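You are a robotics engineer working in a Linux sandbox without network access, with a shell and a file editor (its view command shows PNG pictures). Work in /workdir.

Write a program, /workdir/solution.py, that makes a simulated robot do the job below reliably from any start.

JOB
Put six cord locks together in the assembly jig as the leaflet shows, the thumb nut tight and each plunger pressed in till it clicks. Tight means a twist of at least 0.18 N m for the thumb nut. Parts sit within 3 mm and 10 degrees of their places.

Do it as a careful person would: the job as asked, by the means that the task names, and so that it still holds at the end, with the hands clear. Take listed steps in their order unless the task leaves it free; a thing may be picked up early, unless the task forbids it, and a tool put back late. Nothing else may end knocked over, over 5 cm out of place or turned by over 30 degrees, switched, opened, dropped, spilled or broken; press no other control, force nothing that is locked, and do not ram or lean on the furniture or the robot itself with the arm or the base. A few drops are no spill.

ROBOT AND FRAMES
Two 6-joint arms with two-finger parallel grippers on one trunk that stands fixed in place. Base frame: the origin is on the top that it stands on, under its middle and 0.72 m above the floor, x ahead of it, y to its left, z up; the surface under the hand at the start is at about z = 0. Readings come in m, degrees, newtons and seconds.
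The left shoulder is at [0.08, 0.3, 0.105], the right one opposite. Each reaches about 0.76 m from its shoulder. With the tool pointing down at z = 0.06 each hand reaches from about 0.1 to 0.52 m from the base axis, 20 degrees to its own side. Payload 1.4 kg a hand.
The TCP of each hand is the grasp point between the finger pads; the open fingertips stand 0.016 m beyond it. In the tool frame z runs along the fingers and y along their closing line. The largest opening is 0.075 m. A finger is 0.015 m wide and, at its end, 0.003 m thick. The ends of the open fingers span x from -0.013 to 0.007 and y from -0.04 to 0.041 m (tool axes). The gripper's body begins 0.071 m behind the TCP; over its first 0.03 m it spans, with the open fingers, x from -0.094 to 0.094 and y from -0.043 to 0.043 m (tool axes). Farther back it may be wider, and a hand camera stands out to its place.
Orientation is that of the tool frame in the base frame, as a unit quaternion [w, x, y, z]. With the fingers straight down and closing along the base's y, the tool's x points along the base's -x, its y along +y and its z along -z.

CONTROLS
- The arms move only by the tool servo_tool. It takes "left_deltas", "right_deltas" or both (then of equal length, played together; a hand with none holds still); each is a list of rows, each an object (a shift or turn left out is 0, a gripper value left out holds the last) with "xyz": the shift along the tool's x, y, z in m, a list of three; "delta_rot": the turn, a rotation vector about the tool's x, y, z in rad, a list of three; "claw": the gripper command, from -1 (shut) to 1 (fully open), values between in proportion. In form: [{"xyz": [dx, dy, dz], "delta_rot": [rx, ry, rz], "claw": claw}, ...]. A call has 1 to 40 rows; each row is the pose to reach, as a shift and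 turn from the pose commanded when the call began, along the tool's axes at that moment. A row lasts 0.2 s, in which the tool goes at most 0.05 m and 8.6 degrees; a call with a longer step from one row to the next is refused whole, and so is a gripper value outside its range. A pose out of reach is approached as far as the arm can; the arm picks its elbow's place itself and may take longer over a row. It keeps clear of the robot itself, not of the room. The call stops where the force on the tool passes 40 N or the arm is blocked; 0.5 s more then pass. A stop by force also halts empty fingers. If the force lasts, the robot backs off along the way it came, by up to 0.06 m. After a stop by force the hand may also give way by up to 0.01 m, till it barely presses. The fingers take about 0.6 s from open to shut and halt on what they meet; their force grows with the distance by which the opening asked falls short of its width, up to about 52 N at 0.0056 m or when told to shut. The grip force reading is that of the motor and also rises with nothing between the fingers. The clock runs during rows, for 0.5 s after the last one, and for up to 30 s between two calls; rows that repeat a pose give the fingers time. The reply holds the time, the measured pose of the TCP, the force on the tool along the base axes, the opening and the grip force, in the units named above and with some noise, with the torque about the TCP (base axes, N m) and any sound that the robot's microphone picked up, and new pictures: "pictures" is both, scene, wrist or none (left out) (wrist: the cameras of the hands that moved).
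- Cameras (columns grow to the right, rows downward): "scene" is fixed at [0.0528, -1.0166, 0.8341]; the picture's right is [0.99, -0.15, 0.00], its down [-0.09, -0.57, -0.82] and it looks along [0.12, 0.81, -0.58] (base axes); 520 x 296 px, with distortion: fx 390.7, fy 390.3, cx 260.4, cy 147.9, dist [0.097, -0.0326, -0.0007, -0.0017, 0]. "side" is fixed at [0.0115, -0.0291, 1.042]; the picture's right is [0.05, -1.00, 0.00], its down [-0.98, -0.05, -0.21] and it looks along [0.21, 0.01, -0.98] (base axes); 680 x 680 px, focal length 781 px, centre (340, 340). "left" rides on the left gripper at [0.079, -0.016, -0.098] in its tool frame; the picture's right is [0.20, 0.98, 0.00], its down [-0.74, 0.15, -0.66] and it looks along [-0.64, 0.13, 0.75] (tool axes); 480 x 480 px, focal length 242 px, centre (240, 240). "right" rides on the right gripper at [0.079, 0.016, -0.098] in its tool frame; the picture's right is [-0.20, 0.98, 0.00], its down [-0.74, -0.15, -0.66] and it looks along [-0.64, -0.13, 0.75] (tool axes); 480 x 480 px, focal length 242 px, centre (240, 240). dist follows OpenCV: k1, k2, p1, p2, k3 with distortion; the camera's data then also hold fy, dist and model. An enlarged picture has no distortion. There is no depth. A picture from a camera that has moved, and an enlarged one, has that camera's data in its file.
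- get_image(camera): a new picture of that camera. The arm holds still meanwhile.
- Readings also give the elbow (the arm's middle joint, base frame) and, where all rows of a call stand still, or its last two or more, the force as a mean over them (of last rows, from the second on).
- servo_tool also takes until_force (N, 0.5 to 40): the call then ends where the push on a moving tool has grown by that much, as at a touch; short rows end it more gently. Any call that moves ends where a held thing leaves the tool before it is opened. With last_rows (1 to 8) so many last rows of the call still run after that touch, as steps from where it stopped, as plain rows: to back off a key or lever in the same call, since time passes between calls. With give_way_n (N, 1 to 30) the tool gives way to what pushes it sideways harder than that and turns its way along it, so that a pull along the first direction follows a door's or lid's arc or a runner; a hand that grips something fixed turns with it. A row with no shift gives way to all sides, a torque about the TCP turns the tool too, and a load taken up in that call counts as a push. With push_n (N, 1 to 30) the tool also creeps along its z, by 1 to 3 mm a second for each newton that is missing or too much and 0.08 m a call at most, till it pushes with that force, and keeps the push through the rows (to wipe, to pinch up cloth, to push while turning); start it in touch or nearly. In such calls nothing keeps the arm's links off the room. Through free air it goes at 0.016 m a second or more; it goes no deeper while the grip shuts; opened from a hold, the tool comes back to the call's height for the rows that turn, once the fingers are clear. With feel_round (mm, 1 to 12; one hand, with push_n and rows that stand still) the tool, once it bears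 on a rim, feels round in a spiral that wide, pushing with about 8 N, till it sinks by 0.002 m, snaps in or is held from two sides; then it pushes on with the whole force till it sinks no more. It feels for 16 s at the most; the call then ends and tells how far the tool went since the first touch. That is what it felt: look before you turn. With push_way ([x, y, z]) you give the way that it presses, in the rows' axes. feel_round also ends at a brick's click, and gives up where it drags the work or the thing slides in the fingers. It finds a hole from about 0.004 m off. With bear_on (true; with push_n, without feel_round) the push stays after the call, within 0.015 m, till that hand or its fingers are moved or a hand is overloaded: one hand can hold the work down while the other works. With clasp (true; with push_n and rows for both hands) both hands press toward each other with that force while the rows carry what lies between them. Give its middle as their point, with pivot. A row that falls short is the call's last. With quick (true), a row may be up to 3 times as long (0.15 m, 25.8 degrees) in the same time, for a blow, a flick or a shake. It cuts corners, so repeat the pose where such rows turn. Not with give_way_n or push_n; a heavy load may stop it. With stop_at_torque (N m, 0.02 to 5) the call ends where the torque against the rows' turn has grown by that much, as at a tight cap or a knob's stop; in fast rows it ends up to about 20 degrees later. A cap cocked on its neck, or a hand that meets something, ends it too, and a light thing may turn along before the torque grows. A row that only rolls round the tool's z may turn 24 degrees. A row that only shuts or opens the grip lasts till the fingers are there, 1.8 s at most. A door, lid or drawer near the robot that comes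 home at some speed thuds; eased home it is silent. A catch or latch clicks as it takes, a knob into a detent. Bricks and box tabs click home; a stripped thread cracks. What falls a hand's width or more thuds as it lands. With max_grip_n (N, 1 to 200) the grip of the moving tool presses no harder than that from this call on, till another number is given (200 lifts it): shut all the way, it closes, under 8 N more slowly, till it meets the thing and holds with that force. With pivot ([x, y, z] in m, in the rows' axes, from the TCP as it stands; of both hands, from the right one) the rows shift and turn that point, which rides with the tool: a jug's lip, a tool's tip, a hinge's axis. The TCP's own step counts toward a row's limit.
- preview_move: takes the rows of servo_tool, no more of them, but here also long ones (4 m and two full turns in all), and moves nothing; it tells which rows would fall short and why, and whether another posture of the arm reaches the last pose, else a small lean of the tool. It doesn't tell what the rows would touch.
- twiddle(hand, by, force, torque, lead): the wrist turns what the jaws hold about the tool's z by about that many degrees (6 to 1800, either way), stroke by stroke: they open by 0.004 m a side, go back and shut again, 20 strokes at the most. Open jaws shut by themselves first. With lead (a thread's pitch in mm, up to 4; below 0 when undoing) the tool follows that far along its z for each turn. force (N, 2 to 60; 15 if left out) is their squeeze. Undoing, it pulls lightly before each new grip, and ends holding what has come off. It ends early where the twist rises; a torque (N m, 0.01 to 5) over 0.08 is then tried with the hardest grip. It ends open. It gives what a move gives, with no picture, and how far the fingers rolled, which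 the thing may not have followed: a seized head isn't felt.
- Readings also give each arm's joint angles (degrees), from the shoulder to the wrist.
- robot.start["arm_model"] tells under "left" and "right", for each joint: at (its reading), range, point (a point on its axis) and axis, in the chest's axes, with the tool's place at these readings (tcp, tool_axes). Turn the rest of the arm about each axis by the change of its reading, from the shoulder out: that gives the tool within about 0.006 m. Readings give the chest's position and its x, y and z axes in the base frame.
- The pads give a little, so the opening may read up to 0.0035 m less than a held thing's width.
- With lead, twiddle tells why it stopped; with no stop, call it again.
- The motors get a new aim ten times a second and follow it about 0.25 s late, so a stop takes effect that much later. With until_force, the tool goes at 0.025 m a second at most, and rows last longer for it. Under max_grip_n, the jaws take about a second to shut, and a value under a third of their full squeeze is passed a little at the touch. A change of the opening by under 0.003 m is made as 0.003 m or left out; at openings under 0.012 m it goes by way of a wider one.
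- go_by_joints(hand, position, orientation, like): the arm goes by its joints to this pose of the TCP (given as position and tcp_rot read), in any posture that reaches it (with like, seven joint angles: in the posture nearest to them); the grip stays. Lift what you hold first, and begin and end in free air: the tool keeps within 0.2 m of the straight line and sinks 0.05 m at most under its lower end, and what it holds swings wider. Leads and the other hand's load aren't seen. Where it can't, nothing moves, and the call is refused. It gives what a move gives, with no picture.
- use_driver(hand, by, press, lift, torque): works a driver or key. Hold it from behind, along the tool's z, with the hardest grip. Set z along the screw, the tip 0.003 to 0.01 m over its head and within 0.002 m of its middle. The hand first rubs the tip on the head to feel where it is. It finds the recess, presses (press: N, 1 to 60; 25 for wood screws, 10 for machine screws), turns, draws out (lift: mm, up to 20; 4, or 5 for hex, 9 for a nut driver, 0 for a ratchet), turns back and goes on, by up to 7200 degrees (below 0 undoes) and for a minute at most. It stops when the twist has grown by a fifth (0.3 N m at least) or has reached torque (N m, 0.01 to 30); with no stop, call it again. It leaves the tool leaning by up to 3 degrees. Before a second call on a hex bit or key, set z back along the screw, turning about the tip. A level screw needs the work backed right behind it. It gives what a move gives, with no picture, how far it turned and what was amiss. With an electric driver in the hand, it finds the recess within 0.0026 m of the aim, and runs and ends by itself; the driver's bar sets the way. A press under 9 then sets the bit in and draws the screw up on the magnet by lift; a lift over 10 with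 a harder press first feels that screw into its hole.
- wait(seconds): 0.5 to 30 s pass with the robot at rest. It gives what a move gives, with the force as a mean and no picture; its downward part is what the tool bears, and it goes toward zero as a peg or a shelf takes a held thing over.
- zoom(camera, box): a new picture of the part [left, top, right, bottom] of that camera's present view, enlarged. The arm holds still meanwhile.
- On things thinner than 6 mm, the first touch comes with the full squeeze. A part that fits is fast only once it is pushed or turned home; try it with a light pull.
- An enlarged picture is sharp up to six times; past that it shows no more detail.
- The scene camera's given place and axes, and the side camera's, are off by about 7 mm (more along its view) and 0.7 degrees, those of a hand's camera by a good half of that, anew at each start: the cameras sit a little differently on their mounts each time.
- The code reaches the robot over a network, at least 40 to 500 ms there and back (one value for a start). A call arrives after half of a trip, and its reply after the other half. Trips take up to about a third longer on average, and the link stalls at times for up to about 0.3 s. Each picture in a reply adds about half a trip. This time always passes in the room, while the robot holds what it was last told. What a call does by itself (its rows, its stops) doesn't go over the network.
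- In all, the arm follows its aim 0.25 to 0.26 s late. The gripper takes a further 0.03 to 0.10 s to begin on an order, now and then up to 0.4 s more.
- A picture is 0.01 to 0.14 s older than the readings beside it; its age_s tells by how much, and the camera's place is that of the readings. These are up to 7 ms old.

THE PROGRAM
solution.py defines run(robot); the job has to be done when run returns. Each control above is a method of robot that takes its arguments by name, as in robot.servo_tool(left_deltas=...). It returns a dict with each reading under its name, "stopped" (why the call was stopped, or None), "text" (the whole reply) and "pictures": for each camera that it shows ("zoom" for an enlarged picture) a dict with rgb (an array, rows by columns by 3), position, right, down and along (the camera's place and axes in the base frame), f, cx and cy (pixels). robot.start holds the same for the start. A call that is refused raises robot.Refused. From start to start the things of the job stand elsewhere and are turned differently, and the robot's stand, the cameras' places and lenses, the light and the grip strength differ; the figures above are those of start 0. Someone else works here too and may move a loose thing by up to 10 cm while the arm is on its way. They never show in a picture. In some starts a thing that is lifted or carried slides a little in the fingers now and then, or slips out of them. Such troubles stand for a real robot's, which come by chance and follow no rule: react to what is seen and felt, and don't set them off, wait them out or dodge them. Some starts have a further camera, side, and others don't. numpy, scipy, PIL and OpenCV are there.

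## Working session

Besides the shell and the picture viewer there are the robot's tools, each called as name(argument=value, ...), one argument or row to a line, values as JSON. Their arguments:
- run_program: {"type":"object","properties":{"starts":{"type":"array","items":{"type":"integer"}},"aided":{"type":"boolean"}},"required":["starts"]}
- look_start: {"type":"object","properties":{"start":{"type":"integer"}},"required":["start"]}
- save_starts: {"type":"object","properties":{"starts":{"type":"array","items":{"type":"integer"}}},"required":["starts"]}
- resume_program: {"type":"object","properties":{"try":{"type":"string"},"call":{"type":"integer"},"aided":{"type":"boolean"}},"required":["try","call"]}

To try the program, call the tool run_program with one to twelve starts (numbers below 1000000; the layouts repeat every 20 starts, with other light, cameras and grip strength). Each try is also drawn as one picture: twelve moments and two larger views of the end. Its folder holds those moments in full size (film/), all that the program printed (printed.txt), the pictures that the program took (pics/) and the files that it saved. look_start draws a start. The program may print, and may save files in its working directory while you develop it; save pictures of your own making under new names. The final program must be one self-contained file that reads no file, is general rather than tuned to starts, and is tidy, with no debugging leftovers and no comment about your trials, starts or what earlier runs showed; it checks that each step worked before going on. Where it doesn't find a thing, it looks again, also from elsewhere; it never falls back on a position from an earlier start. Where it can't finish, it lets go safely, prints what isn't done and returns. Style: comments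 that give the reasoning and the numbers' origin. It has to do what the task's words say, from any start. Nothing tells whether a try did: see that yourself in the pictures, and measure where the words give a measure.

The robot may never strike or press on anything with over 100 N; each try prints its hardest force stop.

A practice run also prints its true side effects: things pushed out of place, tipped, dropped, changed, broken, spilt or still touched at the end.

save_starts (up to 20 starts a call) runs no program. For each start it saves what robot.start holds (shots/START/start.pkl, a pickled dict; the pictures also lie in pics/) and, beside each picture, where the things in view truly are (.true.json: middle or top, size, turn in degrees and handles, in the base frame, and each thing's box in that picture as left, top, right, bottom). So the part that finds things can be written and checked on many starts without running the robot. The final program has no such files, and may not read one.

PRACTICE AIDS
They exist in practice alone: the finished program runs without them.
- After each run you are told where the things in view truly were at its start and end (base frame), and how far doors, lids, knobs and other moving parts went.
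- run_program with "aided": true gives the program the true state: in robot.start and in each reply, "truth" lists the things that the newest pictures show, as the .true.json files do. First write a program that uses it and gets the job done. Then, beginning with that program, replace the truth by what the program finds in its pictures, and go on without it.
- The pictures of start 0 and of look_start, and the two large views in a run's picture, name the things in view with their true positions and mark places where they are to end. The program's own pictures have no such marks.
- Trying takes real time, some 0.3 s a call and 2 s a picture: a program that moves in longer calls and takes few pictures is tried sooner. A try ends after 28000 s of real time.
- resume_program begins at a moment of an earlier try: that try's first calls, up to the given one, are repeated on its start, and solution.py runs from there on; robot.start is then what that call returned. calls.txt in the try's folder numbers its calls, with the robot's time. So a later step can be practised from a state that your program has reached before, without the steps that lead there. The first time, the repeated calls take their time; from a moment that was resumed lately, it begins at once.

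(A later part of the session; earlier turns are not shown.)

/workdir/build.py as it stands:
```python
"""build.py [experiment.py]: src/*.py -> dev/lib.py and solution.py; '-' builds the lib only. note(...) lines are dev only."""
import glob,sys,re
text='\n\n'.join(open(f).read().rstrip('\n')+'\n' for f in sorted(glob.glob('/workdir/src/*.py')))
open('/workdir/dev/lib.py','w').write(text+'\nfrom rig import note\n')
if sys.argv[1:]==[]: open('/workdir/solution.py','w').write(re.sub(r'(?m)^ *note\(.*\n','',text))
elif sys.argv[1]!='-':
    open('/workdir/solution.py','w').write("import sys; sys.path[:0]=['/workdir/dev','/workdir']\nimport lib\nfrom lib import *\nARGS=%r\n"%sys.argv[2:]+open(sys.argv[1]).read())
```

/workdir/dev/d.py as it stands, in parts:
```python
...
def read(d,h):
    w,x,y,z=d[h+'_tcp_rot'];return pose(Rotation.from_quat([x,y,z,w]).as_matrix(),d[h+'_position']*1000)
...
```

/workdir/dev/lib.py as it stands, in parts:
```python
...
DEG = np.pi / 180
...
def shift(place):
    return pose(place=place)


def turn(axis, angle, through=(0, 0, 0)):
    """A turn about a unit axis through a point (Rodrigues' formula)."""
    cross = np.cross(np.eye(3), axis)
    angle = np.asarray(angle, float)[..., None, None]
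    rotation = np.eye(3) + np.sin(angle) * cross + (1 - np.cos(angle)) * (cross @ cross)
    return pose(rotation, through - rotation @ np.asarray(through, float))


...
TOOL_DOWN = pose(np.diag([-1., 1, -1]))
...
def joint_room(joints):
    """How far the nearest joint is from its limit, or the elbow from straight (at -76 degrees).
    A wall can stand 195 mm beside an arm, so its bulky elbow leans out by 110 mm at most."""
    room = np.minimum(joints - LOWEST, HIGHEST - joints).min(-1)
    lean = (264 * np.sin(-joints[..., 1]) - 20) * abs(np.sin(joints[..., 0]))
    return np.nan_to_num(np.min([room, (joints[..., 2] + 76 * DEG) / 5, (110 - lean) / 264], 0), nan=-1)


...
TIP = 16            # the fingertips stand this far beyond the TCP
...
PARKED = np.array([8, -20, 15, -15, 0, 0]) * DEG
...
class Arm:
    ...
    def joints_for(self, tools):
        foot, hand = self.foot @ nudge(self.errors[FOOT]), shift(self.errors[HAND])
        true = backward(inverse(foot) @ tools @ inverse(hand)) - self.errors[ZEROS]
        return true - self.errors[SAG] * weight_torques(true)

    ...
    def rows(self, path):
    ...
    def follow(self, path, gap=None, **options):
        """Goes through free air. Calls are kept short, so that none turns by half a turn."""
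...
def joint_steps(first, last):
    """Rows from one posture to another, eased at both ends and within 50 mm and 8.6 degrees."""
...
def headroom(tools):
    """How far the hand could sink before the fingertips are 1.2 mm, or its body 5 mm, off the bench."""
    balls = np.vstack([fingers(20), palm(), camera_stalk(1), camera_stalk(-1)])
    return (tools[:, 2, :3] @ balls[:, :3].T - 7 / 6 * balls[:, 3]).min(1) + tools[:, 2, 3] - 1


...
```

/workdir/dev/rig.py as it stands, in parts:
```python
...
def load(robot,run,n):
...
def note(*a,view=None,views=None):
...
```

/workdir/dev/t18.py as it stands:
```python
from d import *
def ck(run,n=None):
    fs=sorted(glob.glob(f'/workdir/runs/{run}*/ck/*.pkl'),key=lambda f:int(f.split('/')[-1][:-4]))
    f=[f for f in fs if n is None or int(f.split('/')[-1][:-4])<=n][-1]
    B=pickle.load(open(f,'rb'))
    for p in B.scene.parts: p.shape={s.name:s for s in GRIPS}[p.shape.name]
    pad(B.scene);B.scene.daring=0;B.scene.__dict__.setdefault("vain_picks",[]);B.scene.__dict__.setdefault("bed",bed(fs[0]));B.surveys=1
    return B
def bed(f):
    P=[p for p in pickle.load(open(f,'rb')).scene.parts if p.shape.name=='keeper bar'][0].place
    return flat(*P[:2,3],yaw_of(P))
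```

run_program(
  starts=[6001,6016,6022,6027,6033,6038,6044,6050,6055,6066,6072,6079],
)

```text
start 6001: the program ran to its end; ended at 2561 s after 1813 calls; force stops 0; side effects: none; picture: runs/071_start6001/film.png
truly, at the start (base frame, m): keeper bar middle [0.389, 0.211, 0.006], turned -93.0 degrees; cord lock ball middle [0.259, 0.164, 0.01], turned 113.0 degrees; small spring middle [0.34, 0.144, 0.005], turned 58.0 degrees; cord lock ball middle [0.229, 0.436, 0.01], turned -37.0 degrees; cord lock ball middle [0.419, -0.084, 0.01], turned 97.0 degrees; cord lock ball middle [0.201, 0.306, 0.01], turned -63.0 degrees; cord lock ball middle [0.414, 0.012, 0.01], turned -132.0 degrees; small spring middle [0.447, 0.176, 0.005], turned 165.0 degrees; cord lock ball middle [0.409, -0.031, 0.01], turned -67.0 degrees; thumb nut middle [0.232, -0.116, 0.008], turned -80.0 degrees; loose plunger middle [0.317, -0.202, 0.006], turned 110.0 degrees; loose plunger middle [0.44, -0.144, 0.006], turned 19.0 degrees; loose plunger middle [0.129, 0.041, 0.006], turned -63.0 degrees; loose plunger middle [0.306, 0.084, 0.006], turned -178.0 degrees; loose plunger middle [0.449, -0.211, 0.006], turned -87.0 degrees; loose plunger middle [0.152, -0.141, 0.006], turned 11.0 degrees
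truly, at the end (base frame, m): keeper bar middle [0.22, 0.073, 0.024], turned 90.0 degrees; cord lock ball middle [0.22, 0.178, 0.019], turned 89.0 degrees; cord lock ball middle [0.22, 0.114, 0.019], turned -89.0 degrees; cord lock ball middle [0.22, -0.032, 0.019], turned 90.0 degrees; cord lock ball middle [0.22, 0.146, 0.019], turned -91.0 degrees; cord lock ball middle [0.22, 0.0, 0.019], turned -91.0 degrees; cord lock ball middle [0.22, 0.032, 0.019], turned 90.0 degrees; thumb nut middle [0.22, 0.073, 0.038], turned -43.0 degrees; loose plunger middle [0.22, -0.032, 0.032], turned -90.0 degrees; loose plunger middle [0.22, 0.0, 0.032], turned 89.0 degrees; loose plunger middle [0.22, 0.146, 0.032], turned 89.0 degrees; loose plunger middle [0.22, 0.178, 0.032], turned -91.0 degrees; loose plunger middle [0.22, 0.032, 0.032], turned -90.0 degrees; loose plunger middle [0.22, 0.114, 0.032], turned -89.0 degrees; sample tube middle [0.261, -0.301, 0.033], turned 0.0 degrees; sample tube middle [0.327, -0.301, 0.033], turned -125.0 degrees
All six cord locks are put together.
left 0 real 3075 cpu 182

start 6016: the program ran to its end; ended at 4275 s after 2235 calls; force stops 0; side effects: none; picture: runs/071_start6016/film.png
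truly, at the start (base frame, m): keeper bar middle [0.44, 0.148, 0.006], turned -90.0 degrees; cord lock ball middle [0.312, 0.209, 0.01], turned 114.0 degrees; small spring middle [0.497, -0.193, 0.005], turned 39.0 degrees; cord lock ball middle [0.413, 0.321, 0.01], turned 140.0 degrees; small spring middle [0.447, -0.179, 0.005], turned -103.0 degrees; cord lock ball middle [0.225, 0.077, 0.01], turned -161.0 degrees; cord lock ball middle [0.344, 0.021, 0.01], turned -24.0 degrees; cord lock ball middle [0.451, -0.035, 0.01], turned -170.0 degrees; cord lock ball middle [0.158, 0.049, 0.01], turned -89.0 degrees; thumb nut middle [0.153, -0.172, 0.008], turned -83.0 degrees; loose plunger middle [0.261, 0.28, 0.006], turned 160.0 degrees; loose plunger middle [0.2, -0.042, 0.006], turned 131.0 degrees; loose plunger middle [0.448, -0.072, 0.006], turned 152.0 degrees; loose plunger middle [0.48, -0.226, 0.006], turned 116.0 degrees; loose plunger middle [0.499, -0.093, 0.006], turned -31.0 degrees; loose plunger middle [0.235, -0.217, 0.006], turned -108.0 degrees
truly, at the end (base frame, m): keeper bar middle [0.27, 0.023, 0.024], turned 90.0 degrees; cord lock ball middle [0.27, 0.128, 0.019], turned 91.0 degrees; cord lock ball middle [0.27, 0.096, 0.019], turned 91.0 degrees; cord lock ball middle [0.27, 0.064, 0.019], turned -89.0 degrees; cord lock ball middle [0.27, -0.018, 0.019], turned -90.0 degrees; cord lock ball middle [0.27, -0.082, 0.019], turned -90.0 degrees; cord lock ball middle [0.27, -0.051, 0.019], turned -90.0 degrees; thumb nut middle [0.27, 0.023, 0.038], turned 42.0 degrees; loose plunger middle [0.27, 0.128, 0.032], turned 90.0 degrees; loose plunger middle [0.27, 0.064, 0.032], turned 92.0 degrees; loose plunger middle [0.27, -0.018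, 0.032], turned -90.0 degrees; loose plunger middle [0.27, 0.096, 0.032], turned -88.0 degrees; loose plunger middle [0.27, -0.082, 0.032], turned -90.0 degrees; loose plunger middle [0.27, -0.051, 0.032], turned -90.0 degrees; sample tube middle [0.245, -0.351, 0.033], turned -31.0 degrees; sample tube middle [0.311, -0.351, 0.033], turned 0.0 degrees
All six cord locks are put together.
left 0 real 4214 cpu 269

start 6022: the program ran to its end; ended at 2294 s after 1505 calls; force stops 0; side effects: none; picture: runs/071_start6022/film.png
truly, at the start (base frame, m): keeper bar middle [0.462, 0.114, 0.006], turned -96.0 degrees; cord lock ball middle [0.331, 0.308, 0.01], turned -6.0 degrees; small spring middle [0.499, -0.184, 0.005], turned 24.0 degrees; cord lock ball middle [0.419, 0.317, 0.01], turned -26.0 degrees; cord lock ball middle [0.225, 0.009, 0.01], turned -60.0 degrees; small spring middle [0.226, -0.149, 0.005], turned -105.0 degrees; cord lock ball middle [0.312, -0.071, 0.01], turned -101.0 degrees; small spring middle [0.208, -0.094, 0.005], turned -77.0 degrees; cord lock ball middle [0.177, 0.234, 0.01], turned -104.0 degrees; small spring middle [0.479, -0.088, 0.005], turned 140.0 degrees; cord lock ball middle [0.22, 0.128, 0.01], turned -86.0 degrees; small spring middle [0.433, -0.046, 0.005], turned 15.0 degrees; thumb nut middle [0.129, -0.107, 0.008], turned 111.0 degrees; loose plunger middle [0.335, 0.027, 0.006], turned 1.0 degrees; loose plunger middle [0.259, -0.225, 0.006], turned 145.0 degrees; loose plunger middle [0.127, -0.168, 0.006], turned -128.0 degrees
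truly, at the end (base frame, m): keeper bar middle [0.27, 0.022, 0.024], turned 90.0 degrees; cord lock ball middle [0.27, 0.127, 0.019], turned -91.0 degrees; cord lock ball middle [0.27, -0.05, 0.019], turned -90.0 degrees; cord lock ball middle [0.27, -0.019, 0.019], turned -89.0 degrees; small spring middle [0.27, 0.096, 0.016], turned 152.0 degrees; cord lock ball middle [0.27, -0.082, 0.019], turned 90.0 degrees; small spring middle [0.27, -0.083, 0.016], turned -95.0 degrees; cord lock ball middle [0.27, 0.063, 0.019], turned -91.0 degrees; small spring middle [0.269, 0.063, 0.016], turned -173.0 degrees; cord lock ball middle [0.27, 0.095, 0.019], turned -90.0 degrees; small spring middle [0.27, -0.018, 0.016], turned -177.0 degrees; thumb nut middle [0.27, 0.022, 0.038], turned -22.0 degrees; loose plunger middle [0.27, 0.095, 0.032], turned 88.0 degrees; loose plunger middle [0.27, -0.082, 0.032], turned -89.0 degrees; loose plunger middle [0.27, -0.05, 0.032], turned -90.0 degrees; loose plunger middle [0.27, -0.019, 0.032], turned -89.0 degrees
All six cord locks are put together.
left 0 real 2729 cpu 159

start 6027: the program ran to its end; ended at 3005 s after 1883 calls; force stops 0; side effects: none; picture: runs/071_start6027/film.png
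truly, at the start (base frame, m): keeper bar middle [0.44, 0.148, 0.006], turned -90.0 degrees; cord lock ball middle [0.311, 0.053, 0.01], turned 68.0 degrees; cord lock ball middle [0.343, 0.38, 0.01], turned -151.0 degrees; cord lock ball middle [0.474, -0.021, 0.01], turned -96.0 degrees; small spring middle [0.443, -0.215, 0.005], turned 127.0 degrees; cord lock ball middle [0.225, 0.29, 0.01], turned -93.0 degrees; cord lock ball middle [0.218, 0.03, 0.01], turned 176.0 degrees; cord lock ball middle [0.455, -0.113, 0.01], turned -152.0 degrees; small spring middle [0.503, -0.12, 0.005], turned 31.0 degrees; thumb nut middle [0.13, 0.049, 0.008], turned 103.0 degrees; loose plunger middle [0.195, -0.101, 0.006], turned -30.0 degrees; loose plunger middle [0.206, -0.026, 0.006], turned 119.0 degrees; loose plunger middle [0.498, 0.084, 0.006], turned 54.0 degrees; loose plunger middle [0.155, -0.214, 0.006], turned -148.0 degrees; loose plunger middle [0.289, -0.157, 0.006], turned -102.0 degrees; loose plunger middle [0.377, 0.033, 0.006], turned 173.0 degrees
truly, at the end (base frame, m): keeper bar middle [0.27, 0.023, 0.024], turned -90.0 degrees; cord lock ball middle [0.27, 0.096, 0.019], turned 89.0 degrees; cord lock ball middle [0.27, 0.127, 0.019], turned 88.0 degrees; cord lock ball middle [0.27, -0.05, 0.019], turned -91.0 degrees; small spring middle [0.27, -0.082, 0.016], turned 164.0 degrees; cord lock ball middle [0.27, -0.018, 0.019], turned 91.0 degrees; cord lock ball middle [0.27, 0.064, 0.019], turned 89.0 degrees; cord lock ball middle [0.27, -0.082, 0.019], turned -89.0 degrees; thumb nut middle [0.27, 0.022, 0.038], turned 96.0 degrees; loose plunger middle [0.27, -0.018, 0.032], turned 91.0 degrees; loose plunger middle [0.27, -0.05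, 0.032], turned 89.0 degrees; loose plunger middle [0.27, 0.064, 0.032], turned -91.0 degrees; loose plunger middle [0.27, -0.082, 0.032], turned -89.0 degrees; loose plunger middle [0.27, 0.127, 0.032], turned 88.0 degrees; loose plunger middle [0.27, 0.096, 0.032], turned 89.0 degrees; sample tube middle [0.245, -0.351, 0.033], turned -31.0 degrees
All six cord locks are put together.
left 0 real 3321 cpu 218

start 6033: the program ran to its end; ended at 2779 s after 1551 calls; force stops 0; side effects: none; picture: runs/071_start6033/film.png
truly, at the start (base frame, m): keeper bar middle [0.44, 0.148, 0.006], turned -90.0 degrees; cord lock ball middle [0.394, 0.101, 0.01], turned -92.0 degrees; cord lock ball middle [0.494, 0.243, 0.01], turned 100.0 degrees; small spring middle [0.437, -0.135, 0.005], turned -56.0 degrees; cord lock ball middle [0.502, 0.117, 0.01], turned -15.0 degrees; cord lock ball middle [0.171, 0.123, 0.01], turned -109.0 degrees; cord lock ball middle [0.309, 0.075, 0.01], turned 176.0 degrees; small spring middle [0.427, -0.208, 0.004], turned 93.0 degrees; cord lock ball middle [0.139, -0.122, 0.01], turned -52.0 degrees; small spring middle [0.48, -0.178, 0.005], turned 63.0 degrees; thumb nut middle [0.488, -0.218, 0.008], turned -136.0 degrees; loose plunger middle [0.208, 0.283, 0.006], turned -149.0 degrees; loose plunger middle [0.503, 0.026, 0.006], turned 68.0 degrees; loose plunger middle [0.198, -0.083, 0.006], turned 64.0 degrees; loose plunger middle [0.241, -0.181, 0.006], turned 14.0 degrees; loose plunger middle [0.434, -0.073, 0.006], turned -18.0 degrees
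truly, at the end (base frame, m): keeper bar middle [0.27, 0.023, 0.024], turned 90.0 degrees; cord lock ball middle [0.27, 0.096, 0.019], turned -92.0 degrees; cord lock ball middle [0.27, -0.05, 0.019], turned -91.0 degrees; cord lock ball middle [0.27, -0.018, 0.019], turned -92.0 degrees; cord lock ball middle [0.27, 0.128, 0.019], turned -91.0 degrees; cord lock ball middle [0.27, 0.064, 0.019], turned 89.0 degrees; small spring middle [0.27, -0.018, 0.016], turned -46.0 degrees; cord lock ball middle [0.27, -0.082, 0.019], turned -91.0 degrees; small spring middle [0.271, 0.064, 0.016], turned 38.0 degrees; thumb nut middle [0.27, 0.023, 0.038], turned -170.0 degrees; loose plunger middle [0.27, 0.064, 0.032], turned -91.0 degrees; loose plunger middle [0.27, 0.096, 0.032], turned -92.0 degrees; loose plunger middle [0.27, -0.082, 0.032], turned 89.0 degrees; loose plunger middle [0.27, -0.018, 0.032], turned -92.0 degrees; loose plunger middle [0.27, -0.05, 0.032], turned -91.0 degrees; loose plunger middle [0.27, 0.128, 0.032], turned 89.0 degrees
All six cord locks are put together.
left 0 real 3079 cpu 158

start 6038: the program ran to its end; ended at 2106 s after 1561 calls; force stops 0; side effects: none; picture: runs/071_start6038/film.png
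truly, at the start (base frame, m): keeper bar middle [0.403, 0.134, 0.006], turned 89.0 degrees; cord lock ball middle [0.182, 0.362, 0.01], turned 91.0 degrees; small spring middle [0.331, 0.183, 0.01], turned -65.0 degrees; cord lock ball middle [0.13, 0.212, 0.01], turned 100.0 degrees; cord lock ball middle [0.325, 0.077, 0.009], turned -5.0 degrees; cord lock ball middle [0.433, -0.125, 0.01], turned -52.0 degrees; cord lock ball middle [0.425, -0.044, 0.01], turned -11.0 degrees; cord lock ball middle [0.257, 0.059, 0.01], turned -58.0 degrees; thumb nut middle [0.21, -0.173, 0.008], turned -43.0 degrees; loose plunger middle [0.446, 0.199, 0.006], turned -111.0 degrees; loose plunger middle [0.102, -0.105, 0.006], turned -123.0 degrees; loose plunger middle [0.149, 0.155, 0.006], turned 94.0 degrees; loose plunger middle [0.134, -0.035, 0.006], turned 85.0 degrees; loose plunger middle [0.393, -0.159, 0.006], turned 24.0 degrees; loose plunger middle [0.164, -0.09, 0.006], turned -19.0 degrees; sample tube middle [0.393, -0.3, 0.033], turned 94.0 degrees
truly, at the end (base frame, m): keeper bar middle [0.22, 0.072, 0.024], turned 90.0 degrees; cord lock ball middle [0.22, 0.031, 0.019], turned -90.0 degrees; cord lock ball middle [0.22, 0.178, 0.019], turned 90.0 degrees; cord lock ball middle [0.22, 0.145, 0.019], turned 89.0 degrees; cord lock ball middle [0.22, 0.0, 0.019], turned -91.0 degrees; cord lock ball middle [0.22, -0.032, 0.019], turned 89.0 degrees; cord lock ball middle [0.22, 0.113, 0.019], turned -90.0 degrees; thumb nut middle [0.22, 0.072, 0.038], turned -20.0 degrees; loose plunger middle [0.22, 0.145, 0.032], turned 89.0 degrees; loose plunger middle [0.22, -0.032, 0.032], turned -91.0 degrees; loose plunger middle [0.22, 0.178, 0.032],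 turned 90.0 degrees; loose plunger middle [0.22, 0.031, 0.032], turned 92.0 degrees; loose plunger middle [0.22, 0.0, 0.032], turned 89.0 degrees; loose plunger middle [0.22, 0.113, 0.032], turned 90.0 degrees; sample tube middle [0.261, -0.301, 0.033], turned 0.0 degrees; sample tube middle [0.327, -0.301, 0.033], turned -125.0 degrees
All six cord locks are put together.
left 0 real 2628 cpu 164

start 6044: the program ran to its end; ended at 2391 s after 1702 calls; force stops 0; side effects: none; picture: runs/071_start6044/film.png
truly, at the start (base frame, m): keeper bar middle [0.44, 0.248, 0.006], turned -90.0 degrees; cord lock ball middle [0.393, 0.165, 0.01], turned 54.0 degrees; cord lock ball middle [0.334, 0.474, 0.01], turned -109.0 degrees; cord lock ball middle [0.307, 0.106, 0.01], turned 22.0 degrees; small spring middle [0.488, 0.085, 0.005], turned -123.0 degrees; cord lock ball middle [0.139, 0.371, 0.01], turned 141.0 degrees; cord lock ball middle [0.436, 0.009, 0.009], turned 88.0 degrees; small spring middle [0.499, 0.128, 0.005], turned 173.0 degrees; cord lock ball middle [0.229, 0.051, 0.01], turned -14.0 degrees; small spring middle [0.485, -0.048, 0.005], turned -88.0 degrees; thumb nut middle [0.465, -0.097, 0.008], turned 13.0 degrees; loose plunger middle [0.219, -0.059, 0.006], turned -73.0 degrees; loose plunger middle [0.165, -0.015, 0.006], turned 38.0 degrees; loose plunger middle [0.1, 0.147, 0.006], turned 109.0 degrees; loose plunger middle [0.492, 0.293, 0.006], turned -68.0 degrees; loose plunger middle [0.458, 0.072, 0.006], turned 44.0 degrees
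truly, at the end (base frame, m): keeper bar middle [0.27, 0.122, 0.024], turned 90.0 degrees; cord lock ball middle [0.27, 0.163, 0.019], turned 90.0 degrees; cord lock ball middle [0.27, 0.195, 0.019], turned 89.0 degrees; cord lock ball middle [0.27, 0.081, 0.019], turned -89.0 degrees; cord lock ball middle [0.27, 0.227, 0.019], turned -89.0 degrees; cord lock ball middle [0.27, 0.017, 0.019], turned -91.0 degrees; cord lock ball middle [0.27, 0.049, 0.019], turned -90.0 degrees; small spring middle [0.271, 0.05, 0.016], turned -43.0 degrees; thumb nut middle [0.27, 0.123, 0.038], turned 101.0 degrees; loose plunger middle [0.27, 0.227, 0.032], turned -89.0 degrees; loose plunger middle [0.27, 0.017, 0.032], turned 87.0 degrees; loose plunger middle [0.27, 0.195, 0.032], turned -92.0 degrees; loose plunger middle [0.27, 0.049, 0.032], turned 90.0 degrees; loose plunger middle [0.27, 0.163, 0.032], turned -89.0 degrees; loose plunger middle [0.27, 0.081, 0.032], turned -88.0 degrees; sample tube middle [0.245, -0.251, 0.033], turned -31.0 degrees
All six cord locks are put together.
left 0 real 2900 cpu 186

start 6050: the program ran to its end; ended at 2872 s after 1958 calls; force stops 0; side effects: none; picture: runs/071_start6050/film.png
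truly, at the start (base frame, m): keeper bar middle [0.483, 0.28, 0.006], turned 90.0 degrees; cord lock ball middle [0.147, 0.147, 0.01], turned 175.0 degrees; cord lock ball middle [0.493, 0.095, 0.01], turned -173.0 degrees; small spring middle [0.492, 0.026, 0.005], turned -46.0 degrees; cord lock ball middle [0.31, 0.187, 0.01], turned 127.0 degrees; small spring middle [0.327, 0.073, 0.005], turned 17.0 degrees; cord lock ball middle [0.429, 0.181, 0.01], turned -73.0 degrees; small spring middle [0.503, -0.098, 0.005], turned 23.0 degrees; cord lock ball middle [0.291, 0.281, 0.01], turned 91.0 degrees; small spring middle [0.43, 0.112, 0.005], turned 134.0 degrees; cord lock ball middle [0.173, -0.064, 0.01], turned 175.0 degrees; small spring middle [0.092, -0.101, 0.005], turned -17.0 degrees; thumb nut middle [0.196, 0.104, 0.008], turned -138.0 degrees; loose plunger middle [0.429, 0.277, 0.006], turned -114.0 degrees; loose plunger middle [0.49, -0.14, 0.006], turned -155.0 degrees; loose plunger middle [0.143, 0.033, 0.006], turned -133.0 degrees
truly, at the end (base frame, m): keeper bar middle [0.27, 0.072, 0.024], turned -90.0 degrees; cord lock ball middle [0.27, 0.113, 0.019], turned 89.0 degrees; cord lock ball middle [0.27, -0.001, 0.019], turned 90.0 degrees; small spring middle [0.27, 0.03, 0.016], turned 18.0 degrees; cord lock ball middle [0.27, 0.145, 0.019], turned 90.0 degrees; small spring middle [0.27, 0.113, 0.016], turned -130.0 degrees; cord lock ball middle [0.27, 0.031, 0.019], turned -88.0 degrees; small spring middle [0.27, 0.0, 0.016], turned 96.0 degrees; cord lock ball middle [0.27, 0.177, 0.019], turned -90.0 degrees; small spring middle [0.269, 0.178, 0.016], turned -15.0 degrees; cord lock ball middle [0.27, -0.033, 0.019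], turned -91.0 degrees; small spring middle [0.271, -0.033, 0.016], turned 74.0 degrees; thumb nut middle [0.27, 0.072, 0.038], turned -85.0 degrees; loose plunger middle [0.27, 0.145, 0.032], turned -90.0 degrees; loose plunger middle [0.27, 0.113, 0.032], turned -90.0 degrees; loose plunger middle [0.27, -0.033, 0.032], turned 88.0 degrees
All six cord locks are put together.
left 0 real 3343 cpu 247

start 6055: the program ran to its end; ended at 2405 s after 1660 calls; force stops 0; side effects: none; picture: runs/071_start6055/film.png
truly, at the start (base frame, m): keeper bar middle [0.39, 0.148, 0.006], turned -90.0 degrees; cord lock ball middle [0.15, 0.098, 0.01], turned 45.0 degrees; small spring middle [0.315, 0.248, 0.01], turned -121.0 degrees; cord lock ball middle [0.161, 0.034, 0.01], turned -102.0 degrees; small spring middle [0.262, 0.119, 0.005], turned 134.0 degrees; cord lock ball middle [0.187, 0.207, 0.01], turned 101.0 degrees; small spring middle [0.45, 0.031, 0.005], turned 8.0 degrees; cord lock ball middle [0.12, 0.051, 0.01], turned 162.0 degrees; small spring middle [0.441, 0.058, 0.005], turned -57.0 degrees; cord lock ball middle [0.26, -0.069, 0.01], turned -176.0 degrees; small spring middle [0.399, -0.117, 0.005], turned 87.0 degrees; cord lock ball middle [0.09, -0.054, 0.01], turned -40.0 degrees; small spring middle [0.405, -0.074, 0.005], turned 153.0 degrees; thumb nut middle [0.438, -0.197, 0.008], turned -133.0 degrees; loose plunger middle [0.348, 0.342, 0.006], turned -29.0 degrees; loose plunger middle [0.417, -0.024, 0.006], turned -82.0 degrees
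truly, at the end (base frame, m): keeper bar middle [0.22, 0.022, 0.024], turned -90.0 degrees; cord lock ball middle [0.22, 0.095, 0.019], turned 88.0 degrees; cord lock ball middle [0.22, 0.064, 0.019], turned -91.0 degrees; small spring middle [0.22, 0.129, 0.016], turned 48.0 degrees; cord lock ball middle [0.22, 0.128, 0.019], turned 90.0 degrees; small spring middle [0.22, -0.02, 0.016], turned 52.0 degrees; cord lock ball middle [0.22, -0.018, 0.019], turned -91.0 degrees; small spring middle [0.22, 0.063, 0.016], turned -18.0 degrees; cord lock ball middle [0.22, -0.083, 0.019], turned -91.0 degrees; small spring middle [0.221, -0.05, 0.016], turned -104.0 degrees; cord lock ball middle [0.22, -0.051, 0.019], turned -90.0 degrees; small spring middle [0.22, -0.082, 0.016], turned -81.0 degrees; thumb nut middle [0.22, 0.022, 0.038], turned -175.0 degrees; loose plunger middle [0.22, -0.083, 0.032], turned 89.0 degrees; loose plunger middle [0.22, 0.128, 0.032], turned -90.0 degrees; loose plunger middle [0.22, 0.064, 0.032], turned -91.0 degrees
All six cord locks are put together.
left 0 real 2868 cpu 165

start 6066: the program ran to its end; ended at 2292 s after 1507 calls; force stops 0; side effects: none; picture: runs/071_start6066/film.png
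truly, at the start (base frame, m): keeper bar middle [0.465, 0.068, 0.006], turned -87.0 degrees; cord lock ball middle [0.196, 0.295, 0.01], turned 89.0 degrees; small spring middle [0.518, -0.144, 0.005], turned -97.0 degrees; cord lock ball middle [0.355, 0.436, 0.01], turned 101.0 degrees; small spring middle [0.417, 0.196, 0.005], turned 83.0 degrees; cord lock ball middle [0.422, 0.369, 0.01], turned -98.0 degrees; small spring middle [0.348, 0.11, 0.005], turned 12.0 degrees; cord lock ball middle [0.457, 0.29, 0.01], turned 85.0 degrees; small spring middle [0.409, 0.138, 0.005], turned 174.0 degrees; cord lock ball middle [0.471, 0.247, 0.01], turned 130.0 degrees; small spring middle [0.203, 0.037, 0.005], turned 50.0 degrees; cord lock ball middle [0.432, -0.129, 0.01], turned -89.0 degrees; small spring middle [0.195, 0.003, 0.005], turned -122.0 degrees; thumb nut middle [0.154, -0.046, 0.008], turned -67.0 degrees; loose plunger middle [0.174, 0.156, 0.006], turned -90.0 degrees; loose plunger middle [0.168, -0.106, 0.006], turned 41.0 degrees
truly, at the end (base frame, m): keeper bar middle [0.27, 0.122, 0.024], turned -90.0 degrees; cord lock ball middle [0.27, 0.195, 0.019], turned 90.0 degrees; small spring middle [0.27, 0.226, 0.016], turned -144.0 degrees; cord lock ball middle [0.27, 0.163, 0.019], turned 90.0 degrees; small spring middle [0.27, 0.196, 0.016], turned -99.0 degrees; cord lock ball middle [0.27, 0.049, 0.019], turned 91.0 degrees; small spring middle [0.27, 0.082, 0.016], turned -160.0 degrees; cord lock ball middle [0.27, 0.081, 0.019], turned -90.0 degrees; small spring middle [0.271, 0.162, 0.016], turned 15.0 degrees; cord lock ball middle [0.27, 0.227, 0.019], turned 90.0 degrees; small spring middle [0.27, 0.049, 0.016], turned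 -85.0 degrees; cord lock ball middle [0.27, 0.017, 0.019], turned -90.0 degrees; small spring middle [0.27, 0.017, 0.016], turned 118.0 degrees; thumb nut middle [0.27, 0.122, 0.038], turned -14.0 degrees; loose plunger middle [0.27, 0.163, 0.032], turned 90.0 degrees; loose plunger middle [0.27, 0.017, 0.032], turned -90.0 degrees
All six cord locks are put together.
left 0 real 2752 cpu 165

start 6072: the program ran to its end; ended at 2968 s after 1903 calls; force stops 1, the hardest at 40 N; side effects: none; picture: runs/071_start6072/film.png
truly, at the start (base frame, m): keeper bar middle [0.39, 0.098, 0.006], turned -90.0 degrees; cord lock ball middle [0.465, 0.237, 0.01], turned 68.0 degrees; small spring middle [0.252, 0.211, 0.005], turned -81.0 degrees; cord lock ball middle [0.311, 0.264, 0.01], turned -1.0 degrees; small spring middle [0.14, -0.01, 0.005], turned -97.0 degrees; cord lock ball middle [0.071, 0.117, 0.01], turned 143.0 degrees; cord lock ball middle [0.208, 0.163, 0.01], turned -3.0 degrees; cord lock ball middle [0.042, -0.121, 0.01], turned 46.0 degrees; small spring middle [0.153, -0.054, 0.005], turned 127.0 degrees; cord lock ball middle [0.263, 0.119, 0.01], turned 94.0 degrees; small spring middle [0.402, -0.095, 0.005], turned -71.0 degrees; thumb nut middle [0.431, -0.266, 0.008], turned -55.0 degrees; loose plunger middle [0.193, -0.26, 0.006], turned -87.0 degrees; loose plunger middle [0.26, -0.004, 0.006], turned 113.0 degrees; loose plunger middle [0.44, 0.042, 0.006], turned -5.0 degrees; loose plunger middle [0.253, -0.052, 0.006], turned -93.0 degrees
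truly, at the end (base frame, m): keeper bar middle [0.22, -0.028, 0.024], turned -90.0 degrees; cord lock ball middle [0.22, -0.068, 0.019], turned 92.0 degrees; small spring middle [0.22, 0.045, 0.016], turned 107.0 degrees; cord lock ball middle [0.22, 0.077, 0.019], turned -91.0 degrees; small spring middle [0.219, 0.012, 0.016], turned 143.0 degrees; cord lock ball middle [0.22, -0.1, 0.019], turned -89.0 degrees; cord lock ball middle [0.22, 0.013, 0.019], turned -83.0 degrees; cord lock ball middle [0.22, -0.133, 0.019], turned 91.0 degrees; small spring middle [0.22, -0.069, 0.016], turned 82.0 degrees; cord lock ball middle [0.22, 0.046, 0.019], turned 90.0 degrees; small spring middle [0.22, -0.1, 0.016], turned 96.0 degrees; thumb nut middle [0.22, -0.028, 0.038], turned -48.0 degrees; loose plunger middle [0.22, 0.077, 0.032], turned -95.0 degrees; loose plunger middle [0.22, 0.013, 0.032], turned 97.0 degrees; loose plunger middle [0.22, -0.1, 0.032], turned 94.0 degrees; loose plunger middle [0.22, -0.133, 0.032], turned 91.0 degrees
All six cord locks are put together.
left 0 real 3253 cpu 220

start 6079: the program ran to its end; ended at 2340 s after 1581 calls; force stops 0; side effects: none; picture: runs/071_start6079/film.png
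truly, at the start (base frame, m): keeper bar middle [0.419, 0.113, 0.006], turned -92.0 degrees; cord lock ball middle [0.488, -0.126, 0.01], turned 115.0 degrees; small spring middle [0.479, 0.02, 0.005], turned -12.0 degrees; cord lock ball middle [0.159, 0.04, 0.01], turned -174.0 degrees; cord lock ball middle [0.323, -0.156, 0.01], turned -102.0 degrees; small spring middle [0.396, -0.074, 0.005], turned -110.0 degrees; cord lock ball middle [0.247, 0.223, 0.01], turned 14.0 degrees; small spring middle [0.302, -0.267, 0.005], turned 90.0 degrees; cord lock ball middle [0.268, -0.264, 0.01], turned 0.0 degrees; small spring middle [0.135, -0.152, 0.005], turned 175.0 degrees; cord lock ball middle [0.441, -0.076, 0.01], turned -111.0 degrees; small spring middle [0.329, -0.317, 0.005], turned 174.0 degrees; thumb nut middle [0.23, -0.189, 0.008], turned -105.0 degrees; loose plunger middle [0.488, -0.201, 0.006], turned -130.0 degrees; loose plunger middle [0.179, -0.326, 0.006], turned 171.0 degrees; loose plunger middle [0.31, -0.202, 0.006], turned -176.0 degrees
truly, at the end (base frame, m): keeper bar middle [0.27, -0.078, 0.024], turned -90.0 degrees; cord lock ball middle [0.27, -0.182, 0.019], turned 89.0 degrees; small spring middle [0.269, -0.004, 0.016], turned 46.0 degrees; cord lock ball middle [0.27, 0.027, 0.019], turned -90.0 degrees; cord lock ball middle [0.27, -0.15, 0.019], turned -90.0 degrees; small spring middle [0.27, -0.038, 0.016], turned -163.0 degrees; cord lock ball middle [0.27, -0.037, 0.019], turned -91.0 degrees; small spring middle [0.27, -0.15, 0.016], turned 76.0 degrees; cord lock ball middle [0.27, -0.004, 0.019], turned 90.0 degrees; small spring middle [0.271, -0.12, 0.016], turned -171.0 degrees; cord lock ball middle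 [0.27, -0.118, 0.019], turned -90.0 degrees; thumb nut middle [0.27, -0.078, 0.038], turned -20.0 degrees; loose plunger middle [0.27, -0.037, 0.032], turned -92.0 degrees; loose plunger middle [0.131, -0.35, 0.006], turned -34.0 degrees; loose plunger middle [0.27, 0.027, 0.032], turned -88.0 degrees; loose plunger middle [0.27, -0.15, 0.032], turned 90.0 degrees
ABORT SystemError('time cap')
left 0 real 2873 cpu 241
```

```bash
cd /workdir && python3 build.py; ./tr 071
```

```text
== 071_start6001: 205 ball isn't where it was;420 DROP keeper bar plunger tray;571 DROP thumb nut ball tray;593 DROP thumb nut jig;669 thumb nut doesn't go in;678 thumb nut isn't where it was;687 thumb nut isn't where it was;726 thumb nut hasn't stayed as it was put;742 thumb nut isn't where it was;805 thumb nut hasn't stayed as it was put;938 DROP spring jig;1298 DROP plunger ball tray;1587 right arm has no clear way;
== 071_start6016: 228 ball isn't where it was;378 DROP keeper bar ball tray;449 a ball has left its place;652 a part has slipped out of left hand;696 a ball has left its place;809 DROP thumb nut jig;919 DROP thumb nut jig;1167 fingers don't have spring;1209 DROP spring jig;1408 a part has slipped out of right hand;1428 fingers don't have spring;1455 a part has slipped out of right hand;1481 a part has slipped out of right hand;1532 fingers don't have spring;1608 DROP plunger jig;2141 no hand can get at plunger;
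== 071_start6022: 371 thumb nut doesn't go in;491 blocked left hand;532 DROP spring plunger tray;582 DROP spring plunger tray;659 fingers don't have spring;670 DROP spring jig;851 fingers don't have spring;976 DROP plunger ball tray;
== 071_start6027: 276 ball hasn't stayed as it was put;380 ball isn't where it was;508 thumb nut doesn't go in;640 DROP spring jig;706 DROP spring jig;794 DROP spring jig;1045 a part has slipped out of left hand;1142 a part has slipped out of right hand;1280 DROP plunger jig;1536 a part has slipped out of right hand;
== 071_start6033: 510 DROP spring jig;620 DROP spring ball tray;678 DROP spring jig;1084 DROP plunger ball tray;
== 071_start6038: 565 DROP spring jig;627 DROP spring jig;677 DROP spring jig;970 DROP plunger jig;
== 071_start6044: 599 thumb nut doesn't go in;931 DROP plunger ball tray;1099 DROP plunger jig;1255 DROP plunger plunger tray;1381 DROP plunger jig;
== 071_start6050: 563 a part has slipped out of left hand;736 DROP plunger plunger tray;862 DROP plunger plunger tray;996 DROP plunger jig;1070 left arm can't get there;1110 DROP plunger jig;1366 plunger doesn't go in;1625 fingers don't have plunger;1633 plunger isn't where it was;
== 071_start6055: 781 DROP plunger ball tray;886 blocked right hand;901 DROP plunger jig;1042 DROP plunger jig;1256 DROP plunger plunger tray;
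== 071_start6066: 128 DROP ball jig;279 DROP ball jig;344 DROP ball jig;584 DROP thumb nut jig;
== 071_start6072: 138 DROP ball ball tray;193 DROP ball jig;372 DROP ball jig;496 blocked left hand;617 left arm can't get there;818 DROP thumb nut jig;1044 blocked left hand;1400 a part has slipped out of left hand;
== 071_start6079: 135 DROP ball jig;347 DROP ball jig;546 ball isn't where it was;555 DROP ball jig;800 DROP thumb nut plunger tray;1262 right arm can't get there;1264 no hand can get at plunger;1467 a part has slipped out of right hand;1571 no hand can get at plunger;1572 no hand can get at plunger;1573 no hand can get at plunger;1574 no hand can get at plunger;1575 no hand can get at plunger;1576 no hand can get at plunger;1577 no hand can get at plunger;1578 no hand can get at plunger;1579 no hand can get at plunger;1580 no hand can get at plunger;1581 no hand can get at plunger;
```

```bash
cd /workdir && W=170 ./lg 071_start6079 1245 1300 "lag\|line" | head -30; echo ...; W=170 ./lg 071_start6079 1440 1573 "line\|press" | head -50
```

```text
1247 head 21.25 0.60
1247 move plunger [119.39 -352.84 5.83] 23.67 right False [0. 0.98 0.19]
1253 track 0.86 0.88 [-0.37 0.1 0. ]
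1256 track 0.86 0.87 [-0.12 0.16 -0. ]
1262 inspect [119.09 -352.71 5.83] 0.00 ('plunger', ([119.43, -352.67, 5.83]), (78.0), np.float64(0.74))
1262 TROUBLE the right arm can't get there
1262 move plunger [119.43 -352.67 5.83] 36.10 right False [0. 0.98 0.19]
1264 inspect [119.43 -352.67 5.83] 0.00 ('plunger', ([119.42, -352.67, 5.83]), (78.0), np.float64(0.75))
1264 TROUBLE no hand can get at the plunger
1264 move plunger [477.82 82.39 6.05] 28.92 left False [-0.99 0. 0.1 ]
1269 track 0.81 0.75 [-0.47 -3.31 0.18]
1271 track 0.82 0.65 [-0.11 0.08 -0.02]
1274 track 0.78 0.58 [0.15 0.56 -0.03]
1274 down [-0.26 -0.82 -0.41]
1278 hold 11.80 0.93 [-0.06 -0.17 0.02] [-1.2 2.9 1.44]
1286 inspect [409.98 230.56 7.02] 0.00 ('plunger', ([410.61, 232.76, 6.05]), (84.0), np.float64(0.66))
1286 move plunger [410.61 232.76 6.05] 20.26 left False [-0.99 -0. 0.1 ]
1289 track 0.86 0.62 [-0.49 -0.73 -0. ]
1294 track 0.82 0.60 [-0.01 -0.33 -0. ]
1294 down [0.24 0.75 -0.37]
1299 hold 11.80 0.63 [0.82 -0.09 -0.17] [-1.91 0.85 -3.22]
...
1441 inspect [252.23 -207.94 35.83] 30.00 ('plunger', ([252.47, -209.28, 35.83]), (79.0), np.float64(0.35))
1448 inspect [260.57 -120.53 0. ] 30.00 ('plunger', ([248.42, -130.58, 35.84]), (79.0), np.float64(0.15))
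1450 inspect [248.42 -130.58 35.84] 30.00 ('plunger', ([248.67, -131.73, 40.6 ]), (179.0), np.float64(0.15))
1454 inspect [261.08 -88.53 0. ] 46.00 ('plunger', ([248.98, -103.94, 56.62]), (179.0), np.float64(0.15))
1456 inspect [261.34 -72.54 0. ] 46.00 ('thumb nut', ([259.94, -72.99, 57.27]), (49.0), np.float64(0.22))
1461 inspect [262.11 -24.54 0. ] 30.00 ('plunger', ([260.52, -30.25, 40.6 ]), (0.0), np.float64(0.26))
1467 TROUBLE a part has slipped out of the right hand
1467 move plunger [477.6 -207.93 6.05] 27.45 right False [-0.99 -0. 0.1 ]
1472 track 0.84 0.75 [-1.09 1.97 0.05]
1473 lag [-1.03 -0.36 -0.22]
1474 track 0.84 0.69 [0.04 -0.49 -0.04]
1475 lag [-0.38 -0.55 -0.99]
1476 lag [-0.44 0.29 -0.66]
1477 lag [-0.63 -0.21 0.18]
1478 lag [-0.28 -1.16 0.38]
1479 lag [-0.48 -0.86 0.43]
1480 track 0.82 0.77 [0.98 -0.61 0.05]
1481 lag [-0.17 -1.14 -0.49]
1482 track 0.82 0.58 [-0.29 -0.36 -0.06]
1482 down [-0.22 0.65 0.94]
1484 lag [-0.35 -0.4 0.59]
1487 hold 11.80 0.97 [-1.03 -0.15 0.17] [-4.63 0.27 -0.71]
1489 lag [-0.15 0.81 -0.82]
1491 lag [-0.31 0.63 -2.26]
1493 lag [-0.78 0.56 -1.69]
1495 lag [-0.86 1.09 -2.03]
1498 lag [-1.06 1.01 -1.02]
1501 inspect [249.95 -290.57 6.57] 0.00 ('plunger', ([250.09, -290.01, 6.05]), (84.0), np.float64(0.81))
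1501 move plunger [250.09 -290.01 6.05] 18.49 right False [-0.99 0. 0.1 ]
1504 track 0.85 0.74 [0.35 -1.4 0.01]
1505 lag [-0.07 0.43 -0.74]
1506 track 0.84 0.76 [0.16 0.08 0. ]
1507 lag [-0.25 0.82 -0.18]
1508 lag [0.16 1.03 -0.43]
1509 track 0.68 0.55 [0.08 0.32 -0. ]
1509 down [-0.44 -0.64 0.26]
1511 lag [0.03 0.32 0.89]
1514 hold 11.80 0.88 [1.07 -0.28 -0.05] [2.23 0.98 3.4 ]
1515 lag [-0.9 0.67 -0.74]
1516 lag [-1.34 1.06 -0.59]
1517 lag [-1.59 0.97 0.35]
1518 lag [-0.26 0.1 0.18]
1520 lag [-0.45 -0.2 2.19]
1523 inspect [158.59 60.96 11.31] 0.00 ('plunger', ([159.86, 59.55, 10.6 ]), (0.0), np.float64(0.87))
1523 move plunger [159.86 59.55 10.6 ] 2.80 right True [-0. 0. 1.]
1526 track 0.87 0.98 [-1.18 1.75 0.11]
1527 lag [0.34 0.44 1.17]
1528 track 0.88 0.98 [-0. -0.14 -0.01]
1529 lag [-0.28 -0.08 -0.18]
1530 lag [-0.02 0.53 1.36]
```

```bash
cd /workdir && grep -h "move plunger \[ *1[6-9][0-9]\.[0-9]* *-3[0-9][0-9]" runs/0[4-7]*/log.txt -H | sed 's/  */ /g' | cut -c1-150; W=170 ./lg 071_start6016 2100 2145 "lag\|line\|press" | head; grep -h "blocked\|in the way" runs/071_*/log.txt
```

```text
runs/047_start239/log.txt:897 move plunger [ 167.93 -329.18 6.05] 21.04 right False [-0.99 -0. 0.1 ]
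runs/053_start881019/log.txt:923 move plunger [ 168.59 -328.67 6.05] 21.70 right False [-0.99 -0. 0.1 ]
runs/065_start7039/log.txt:871 move plunger [ 167.81 -329.77 6.05] 20.56 right False [-0.99 0. 0.1 ]
runs/070_start340119/log.txt:724 move plunger [ 168.23 -328.62 6.05] 22.72 right False [-0.99 -0. 0.1 ]
2104 head 21.75 0.81
2141 inspect [155. -37. 0.] 0.00 ('plunger', ([155.71, -31.76, 6.05]), (83.0), np.float64(0.83))
2141 TROUBLE no hand can get at the plunger
2141 move plunger [155.71 -31.76 6.05] 31.86 left False [-0.99 -0. 0.1 ]
2145 track 0.77 0.91 [-1.8 -2.22 0.17]
491 TROUBLE something is in the way of the left hand
886 TROUBLE something is in the way of the right hand
496 TROUBLE something is in the way of the left hand
1044 TROUBLE something is in the way of the left hand
```

```bash
cd /workdir && grep -n "move plunger\|TROUBLE" runs/071_start6079/log.txt | sed 's/  */ /g' | cut -c1-130 | sed -n 5,16p; W=170 ./lg 071_start6079 1100 1215 "line\|press\|None" | grep -A42 "move plunger \[ *16" | head -60
```

```text
386:809 TROUBLE dropped for practice
575:1090 move plunger [ 188.5 -147.74 6.05] 36.15 left False [-0.99 -0. 0.1 ]
596:1116 move plunger [159.59 -69.27 6.05] 26.93 left False [-0.99 -0. 0.1 ]
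613:1139 move plunger [ 162.13 -154.36 10.6 ] 2.54 right True [-0. 0. 1.]
648:1184 move plunger [ 299.53 -204.84 6.05] 24.51 right False [-0.99 0. 0.1 ]
667:1209 move plunger [161.33 57.96 10.6 ] 2.62 left True [-0. 0. 1.]
695:1247 move plunger [ 119.39 -352.84 5.83] 23.67 right False [0. 0.98 0.19]
701:1262 TROUBLE the right arm can't get there
702:1262 move plunger [ 119.43 -352.67 5.83] 36.10 right False [0. 0.98 0.19]
704:1264 TROUBLE no hand can get at the plunger
705:1264 move plunger [477.82 82.39 6.05] 28.92 left False [-0.99 0. 0.1 ]
722:1286 move plunger [410.61 232.76 6.05] 20.26 left False [-0.99 -0. 0.1 ]
1139 move plunger [162.13 -154.36 10.6 ] 2.54 right True [-0. 0. 1.]
1142 track 0.88 0.95 [-0.64 1.04 0.05]
1143 lag [0.14 0.6 -0.13]
1144 track 0.88 0.95 [-0.2 -0.09 -0.01]
1145 lag [0.1 0.17 -0.18]
1146 lag [0.13 -0.13 0.16]
1147 track 0.88 0.97 [0.48 -0.17 -0.01]
1147 down [-0.53 0.39 -0.35]
1149 lag [0.12 0.56 0.1 ]
1151 hold 11.80 0.97 [-0.77 -0.36 -0.06] [-0.87 0.98 -0.7 ]
1153 lag [-0.33 0.01 -0.31]
1154 lag [-0.67 0.03 -1.12]
1156 lag [-0.19 0.21 0.36]
1158 lag [-0.46 0.02 0.58]
1160 at [-0.44 0.53 -0.28] 4.20
1162 lag [-0.6 -0.07 1.1 ]
1165 head 23.75 0.64
1169 lag [0.08 0.25 -1.04]
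1170 lag [-0.72 -0.06 -0.46]
1184 head 22.50 0.65
1184 move plunger [299.53 -204.84 6.05] 24.51 right False [-0.99 0. 0.1 ]
1188 track 0.85 0.58 [0.2 -1.32 0.02]
1189 lag [0.51 -0.87 -0.92]
1190 track 0.85 0.63 [0.16 0.18 0. ]
1191 lag [0.36 0.36 -0.15]
1192 lag [0.1 0.81 -0.47]
1193 track 0.83 0.63 [-0.57 0.36 -0.02]
1194 lag [0.43 0.53 -0.31]
1195 track 0.79 0.60 [0.11 0.57 -0. ]
1195 down [-0.48 -0.33 -0.13]
1197 lag [0.23 -0.12 0.52]
1200 hold 11.80 0.69 [1.13 -0.19 0.06] [-1.74 -0.18 -1.86]
1201 lag [-1.47 -0.1 -0.28]
1202 lag [-1.58 -0.18 0.43]
1203 lag [-1.3 -0.14 0.12]
1204 lag [-0.74 -0.19 0.11]
1206 lag [-1.12 0.72 1.23]
1209 inspect [159.38 59.91 11.41] 0.00 ('plunger', ([161.33, 57.96, 10.6 ]), (0.0), np.float64(0.88))
1209 move plunger [161.33 57.96 10.6 ] 2.62 left True [-0. 0. 1.]
1212 track 0.71 0.96 [-0.57 0.02 -0.01]
1213 lag [0.14 -0.62 0.14]
1214 lag [-0.05 -0.66 0.09]
1215 track 0.77 0.95 [0.64 0.13 0. ]
1215 down [-0.47 -0.05 0.1 ]
```

```bash
cd /workdir && for n in $(seq 1248 1264); do grep "^$n " runs/071_start6079/replies.txt | python3 -c "
import sys,re
l=sys.stdin.read();a,b=l.split(' || ',1)
if 'preview' in a: print(a[:24],b[:420].strip())
elif 'servo' in a: print(a[:16],[f for f in b.split(' | ') if f.startswith(('right_position','right_joint ang'))])
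"; done; cat dev/t83.py; grep -h preview runs/0{58,65,70,71}_*/replies.txt | grep -o "fall short: row.*" | sed 's/[0-9.]\+/N/g' | cut -c1-110 | sort | uniq -c | sort -rn | head -5
```

```text
1248 servo_tool  ['right_position: [0.2679, -0.3271, 0.1953]', 'right_joint angles: [-7.6, -19.8, 0.0, 104.5, 75.3, 89.9, 0.0]']
1249 preview_move {'righ every row is in reach
1250 preview_move {'righ every row is in reach
1251 servo_tool  ['right_position: [0.2362, -0.4109, 0.1886]', 'right_joint angles: [-33.8, -20.1, 0.0, 106.2, 74.6, 90.0, 8.2]']
1252 servo_tool  ['right_position: [0.1245, -0.3591, 0.0372]', 'right_joint angles: [-58.6, 0.6, 0.0, 136.8, 70.3, 86.0, 16.8]']
1254 preview_move {'righ every row is in reach
1255 servo_tool  ['right_position: [0.1244, -0.3604, 0.0344]', 'right_joint angles: [-58.4, 1.2, 0.0, 136.9, 69.5, 86.1, 15.7]']
1257 preview_move {'righ right hand would fall short: row 1, 2, 3 (row 1: the arm would meet the robot's body; short by 0.005 m and 0.0 degrees; no clear posture reaches the last pose from here; it does with the tool turned by [-3.0, 13.0, 7.0] degrees about the base axes)
1258 preview_move {'righ every row is in reach
1259 servo_tool  ['right_position: [0.1256, -0.3608, 0.0549]', 'right_joint angles: [-58.0, -1.4, 0.0, 134.0, 74.9, 86.0, 15.8]']
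1260 preview_move {'righ every row is in reach
1261 servo_tool  ['right_position: [0.1491, -0.4001, 0.094]', 'right_joint angles: [-50.3, -23.3, 0.0, 129.7, 71.4, 91.1, 10.3]']
1263 preview_move {'righ right hand would fall short: row 29, 30, 31, 32 (row 29: the arm would meet the robot's body; short by 0.007 m and 3.0 degrees; no clear posture reaches the last pose from here)
from t18 import *
lib.note=lambda *a,**k:None
B=ck('057_start5048',1150);S=B.scene
for part in B.loose(SPRING):
    print(part.middle,tilt_of(part.place)/DEG,part.place[:3,2],S.off_tall_things(part.middle))
    if part.middle[0]<500: continue
    jig,(yaws,heights)=S.jig,RELEASES[SPRING]
    goals=[(jig@flat(0,B.vacant(SPRING)[0],yaw*DEG,z),c) for yaw in yaws for z,c in heights]
    T=Transfer(S,B.arms,part,goals,B.luck);t=time.time()
    try: m=T.plan();print('  ',S.daring,m.cost,m.last,m.arm.hand,m.width,(part.place@m.grip)[:3,2],time.time()-t)
    except Trouble as e: print('  ',e,time.time()-t)
     18 fall short: row N (row N: the arm would meet the robot's body; short by N m and N degrees; no clear posture re
     13 fall short: row N, N, N, N (row N: the arm would meet the robot's body; short by N m and N degrees; no clear p
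     12 fall short: row N, N, N (row N: the arm would meet the robot's body; short by N m and N degrees; no clear post
      9 fall short: row N, N (row N: the arm would meet the robot's body; short by N m and N degrees; no clear posture
      8 fall short: row N, N, N (row N: the arm would meet the other arm; short by N m and N degrees; no clear posture
```

```bash
cd /workdir && cat > exp/prev2.py <<'E'
from rig import *
def run(robot):
    B=pickle.load(open('/workdir/runs/071_start6079/ck/1247.pkl','rb'));arm=B.arms[1];arm.robot=robot
    arm.note(robot.wait(seconds=.5));arm.aim=arm.read;arm.refused=[]
    arm.follow(joint_steps(arm.joints,PARKED*arm.mirror))
    rng=np.random.default_rng(0);out=[];t0=time.time()
    while len(out)<1500 and time.time()-t0<700:
        r,a=rng.uniform(55,115),rng.uniform(-80,60)*DEG
        p=np.array([60+r*np.cos(a),-300+r*np.sin(a),3])
        tool=shift(p)@turn(Z,rng.uniform(0,6.28))@turn(X,rng.uniform(-26,26)*DEG)@turn(Y,rng.uniform(-50,50)*DEG)@TOOL_DOWN@shift(-TIP*Z)
        j=arm.joints_for(tool[None])
        if joint_room(j)[0]<3*DEG or headroom(tool[None])[0]<-.5: continue
        way=np.linspace(arm.joints,j[0],9)[1:]
        out.append((r,a,tool,j[0],robot.preview_move(right_deltas=arm.rows(way))['text']))
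    pickle.dump(out,open('/workdir/dev/prev2.pkl','wb'));print(len(out),sum('every row' in o[4] for o in out))
E
python3 build.py exp/prev2.py
```

```text
(no output)
```

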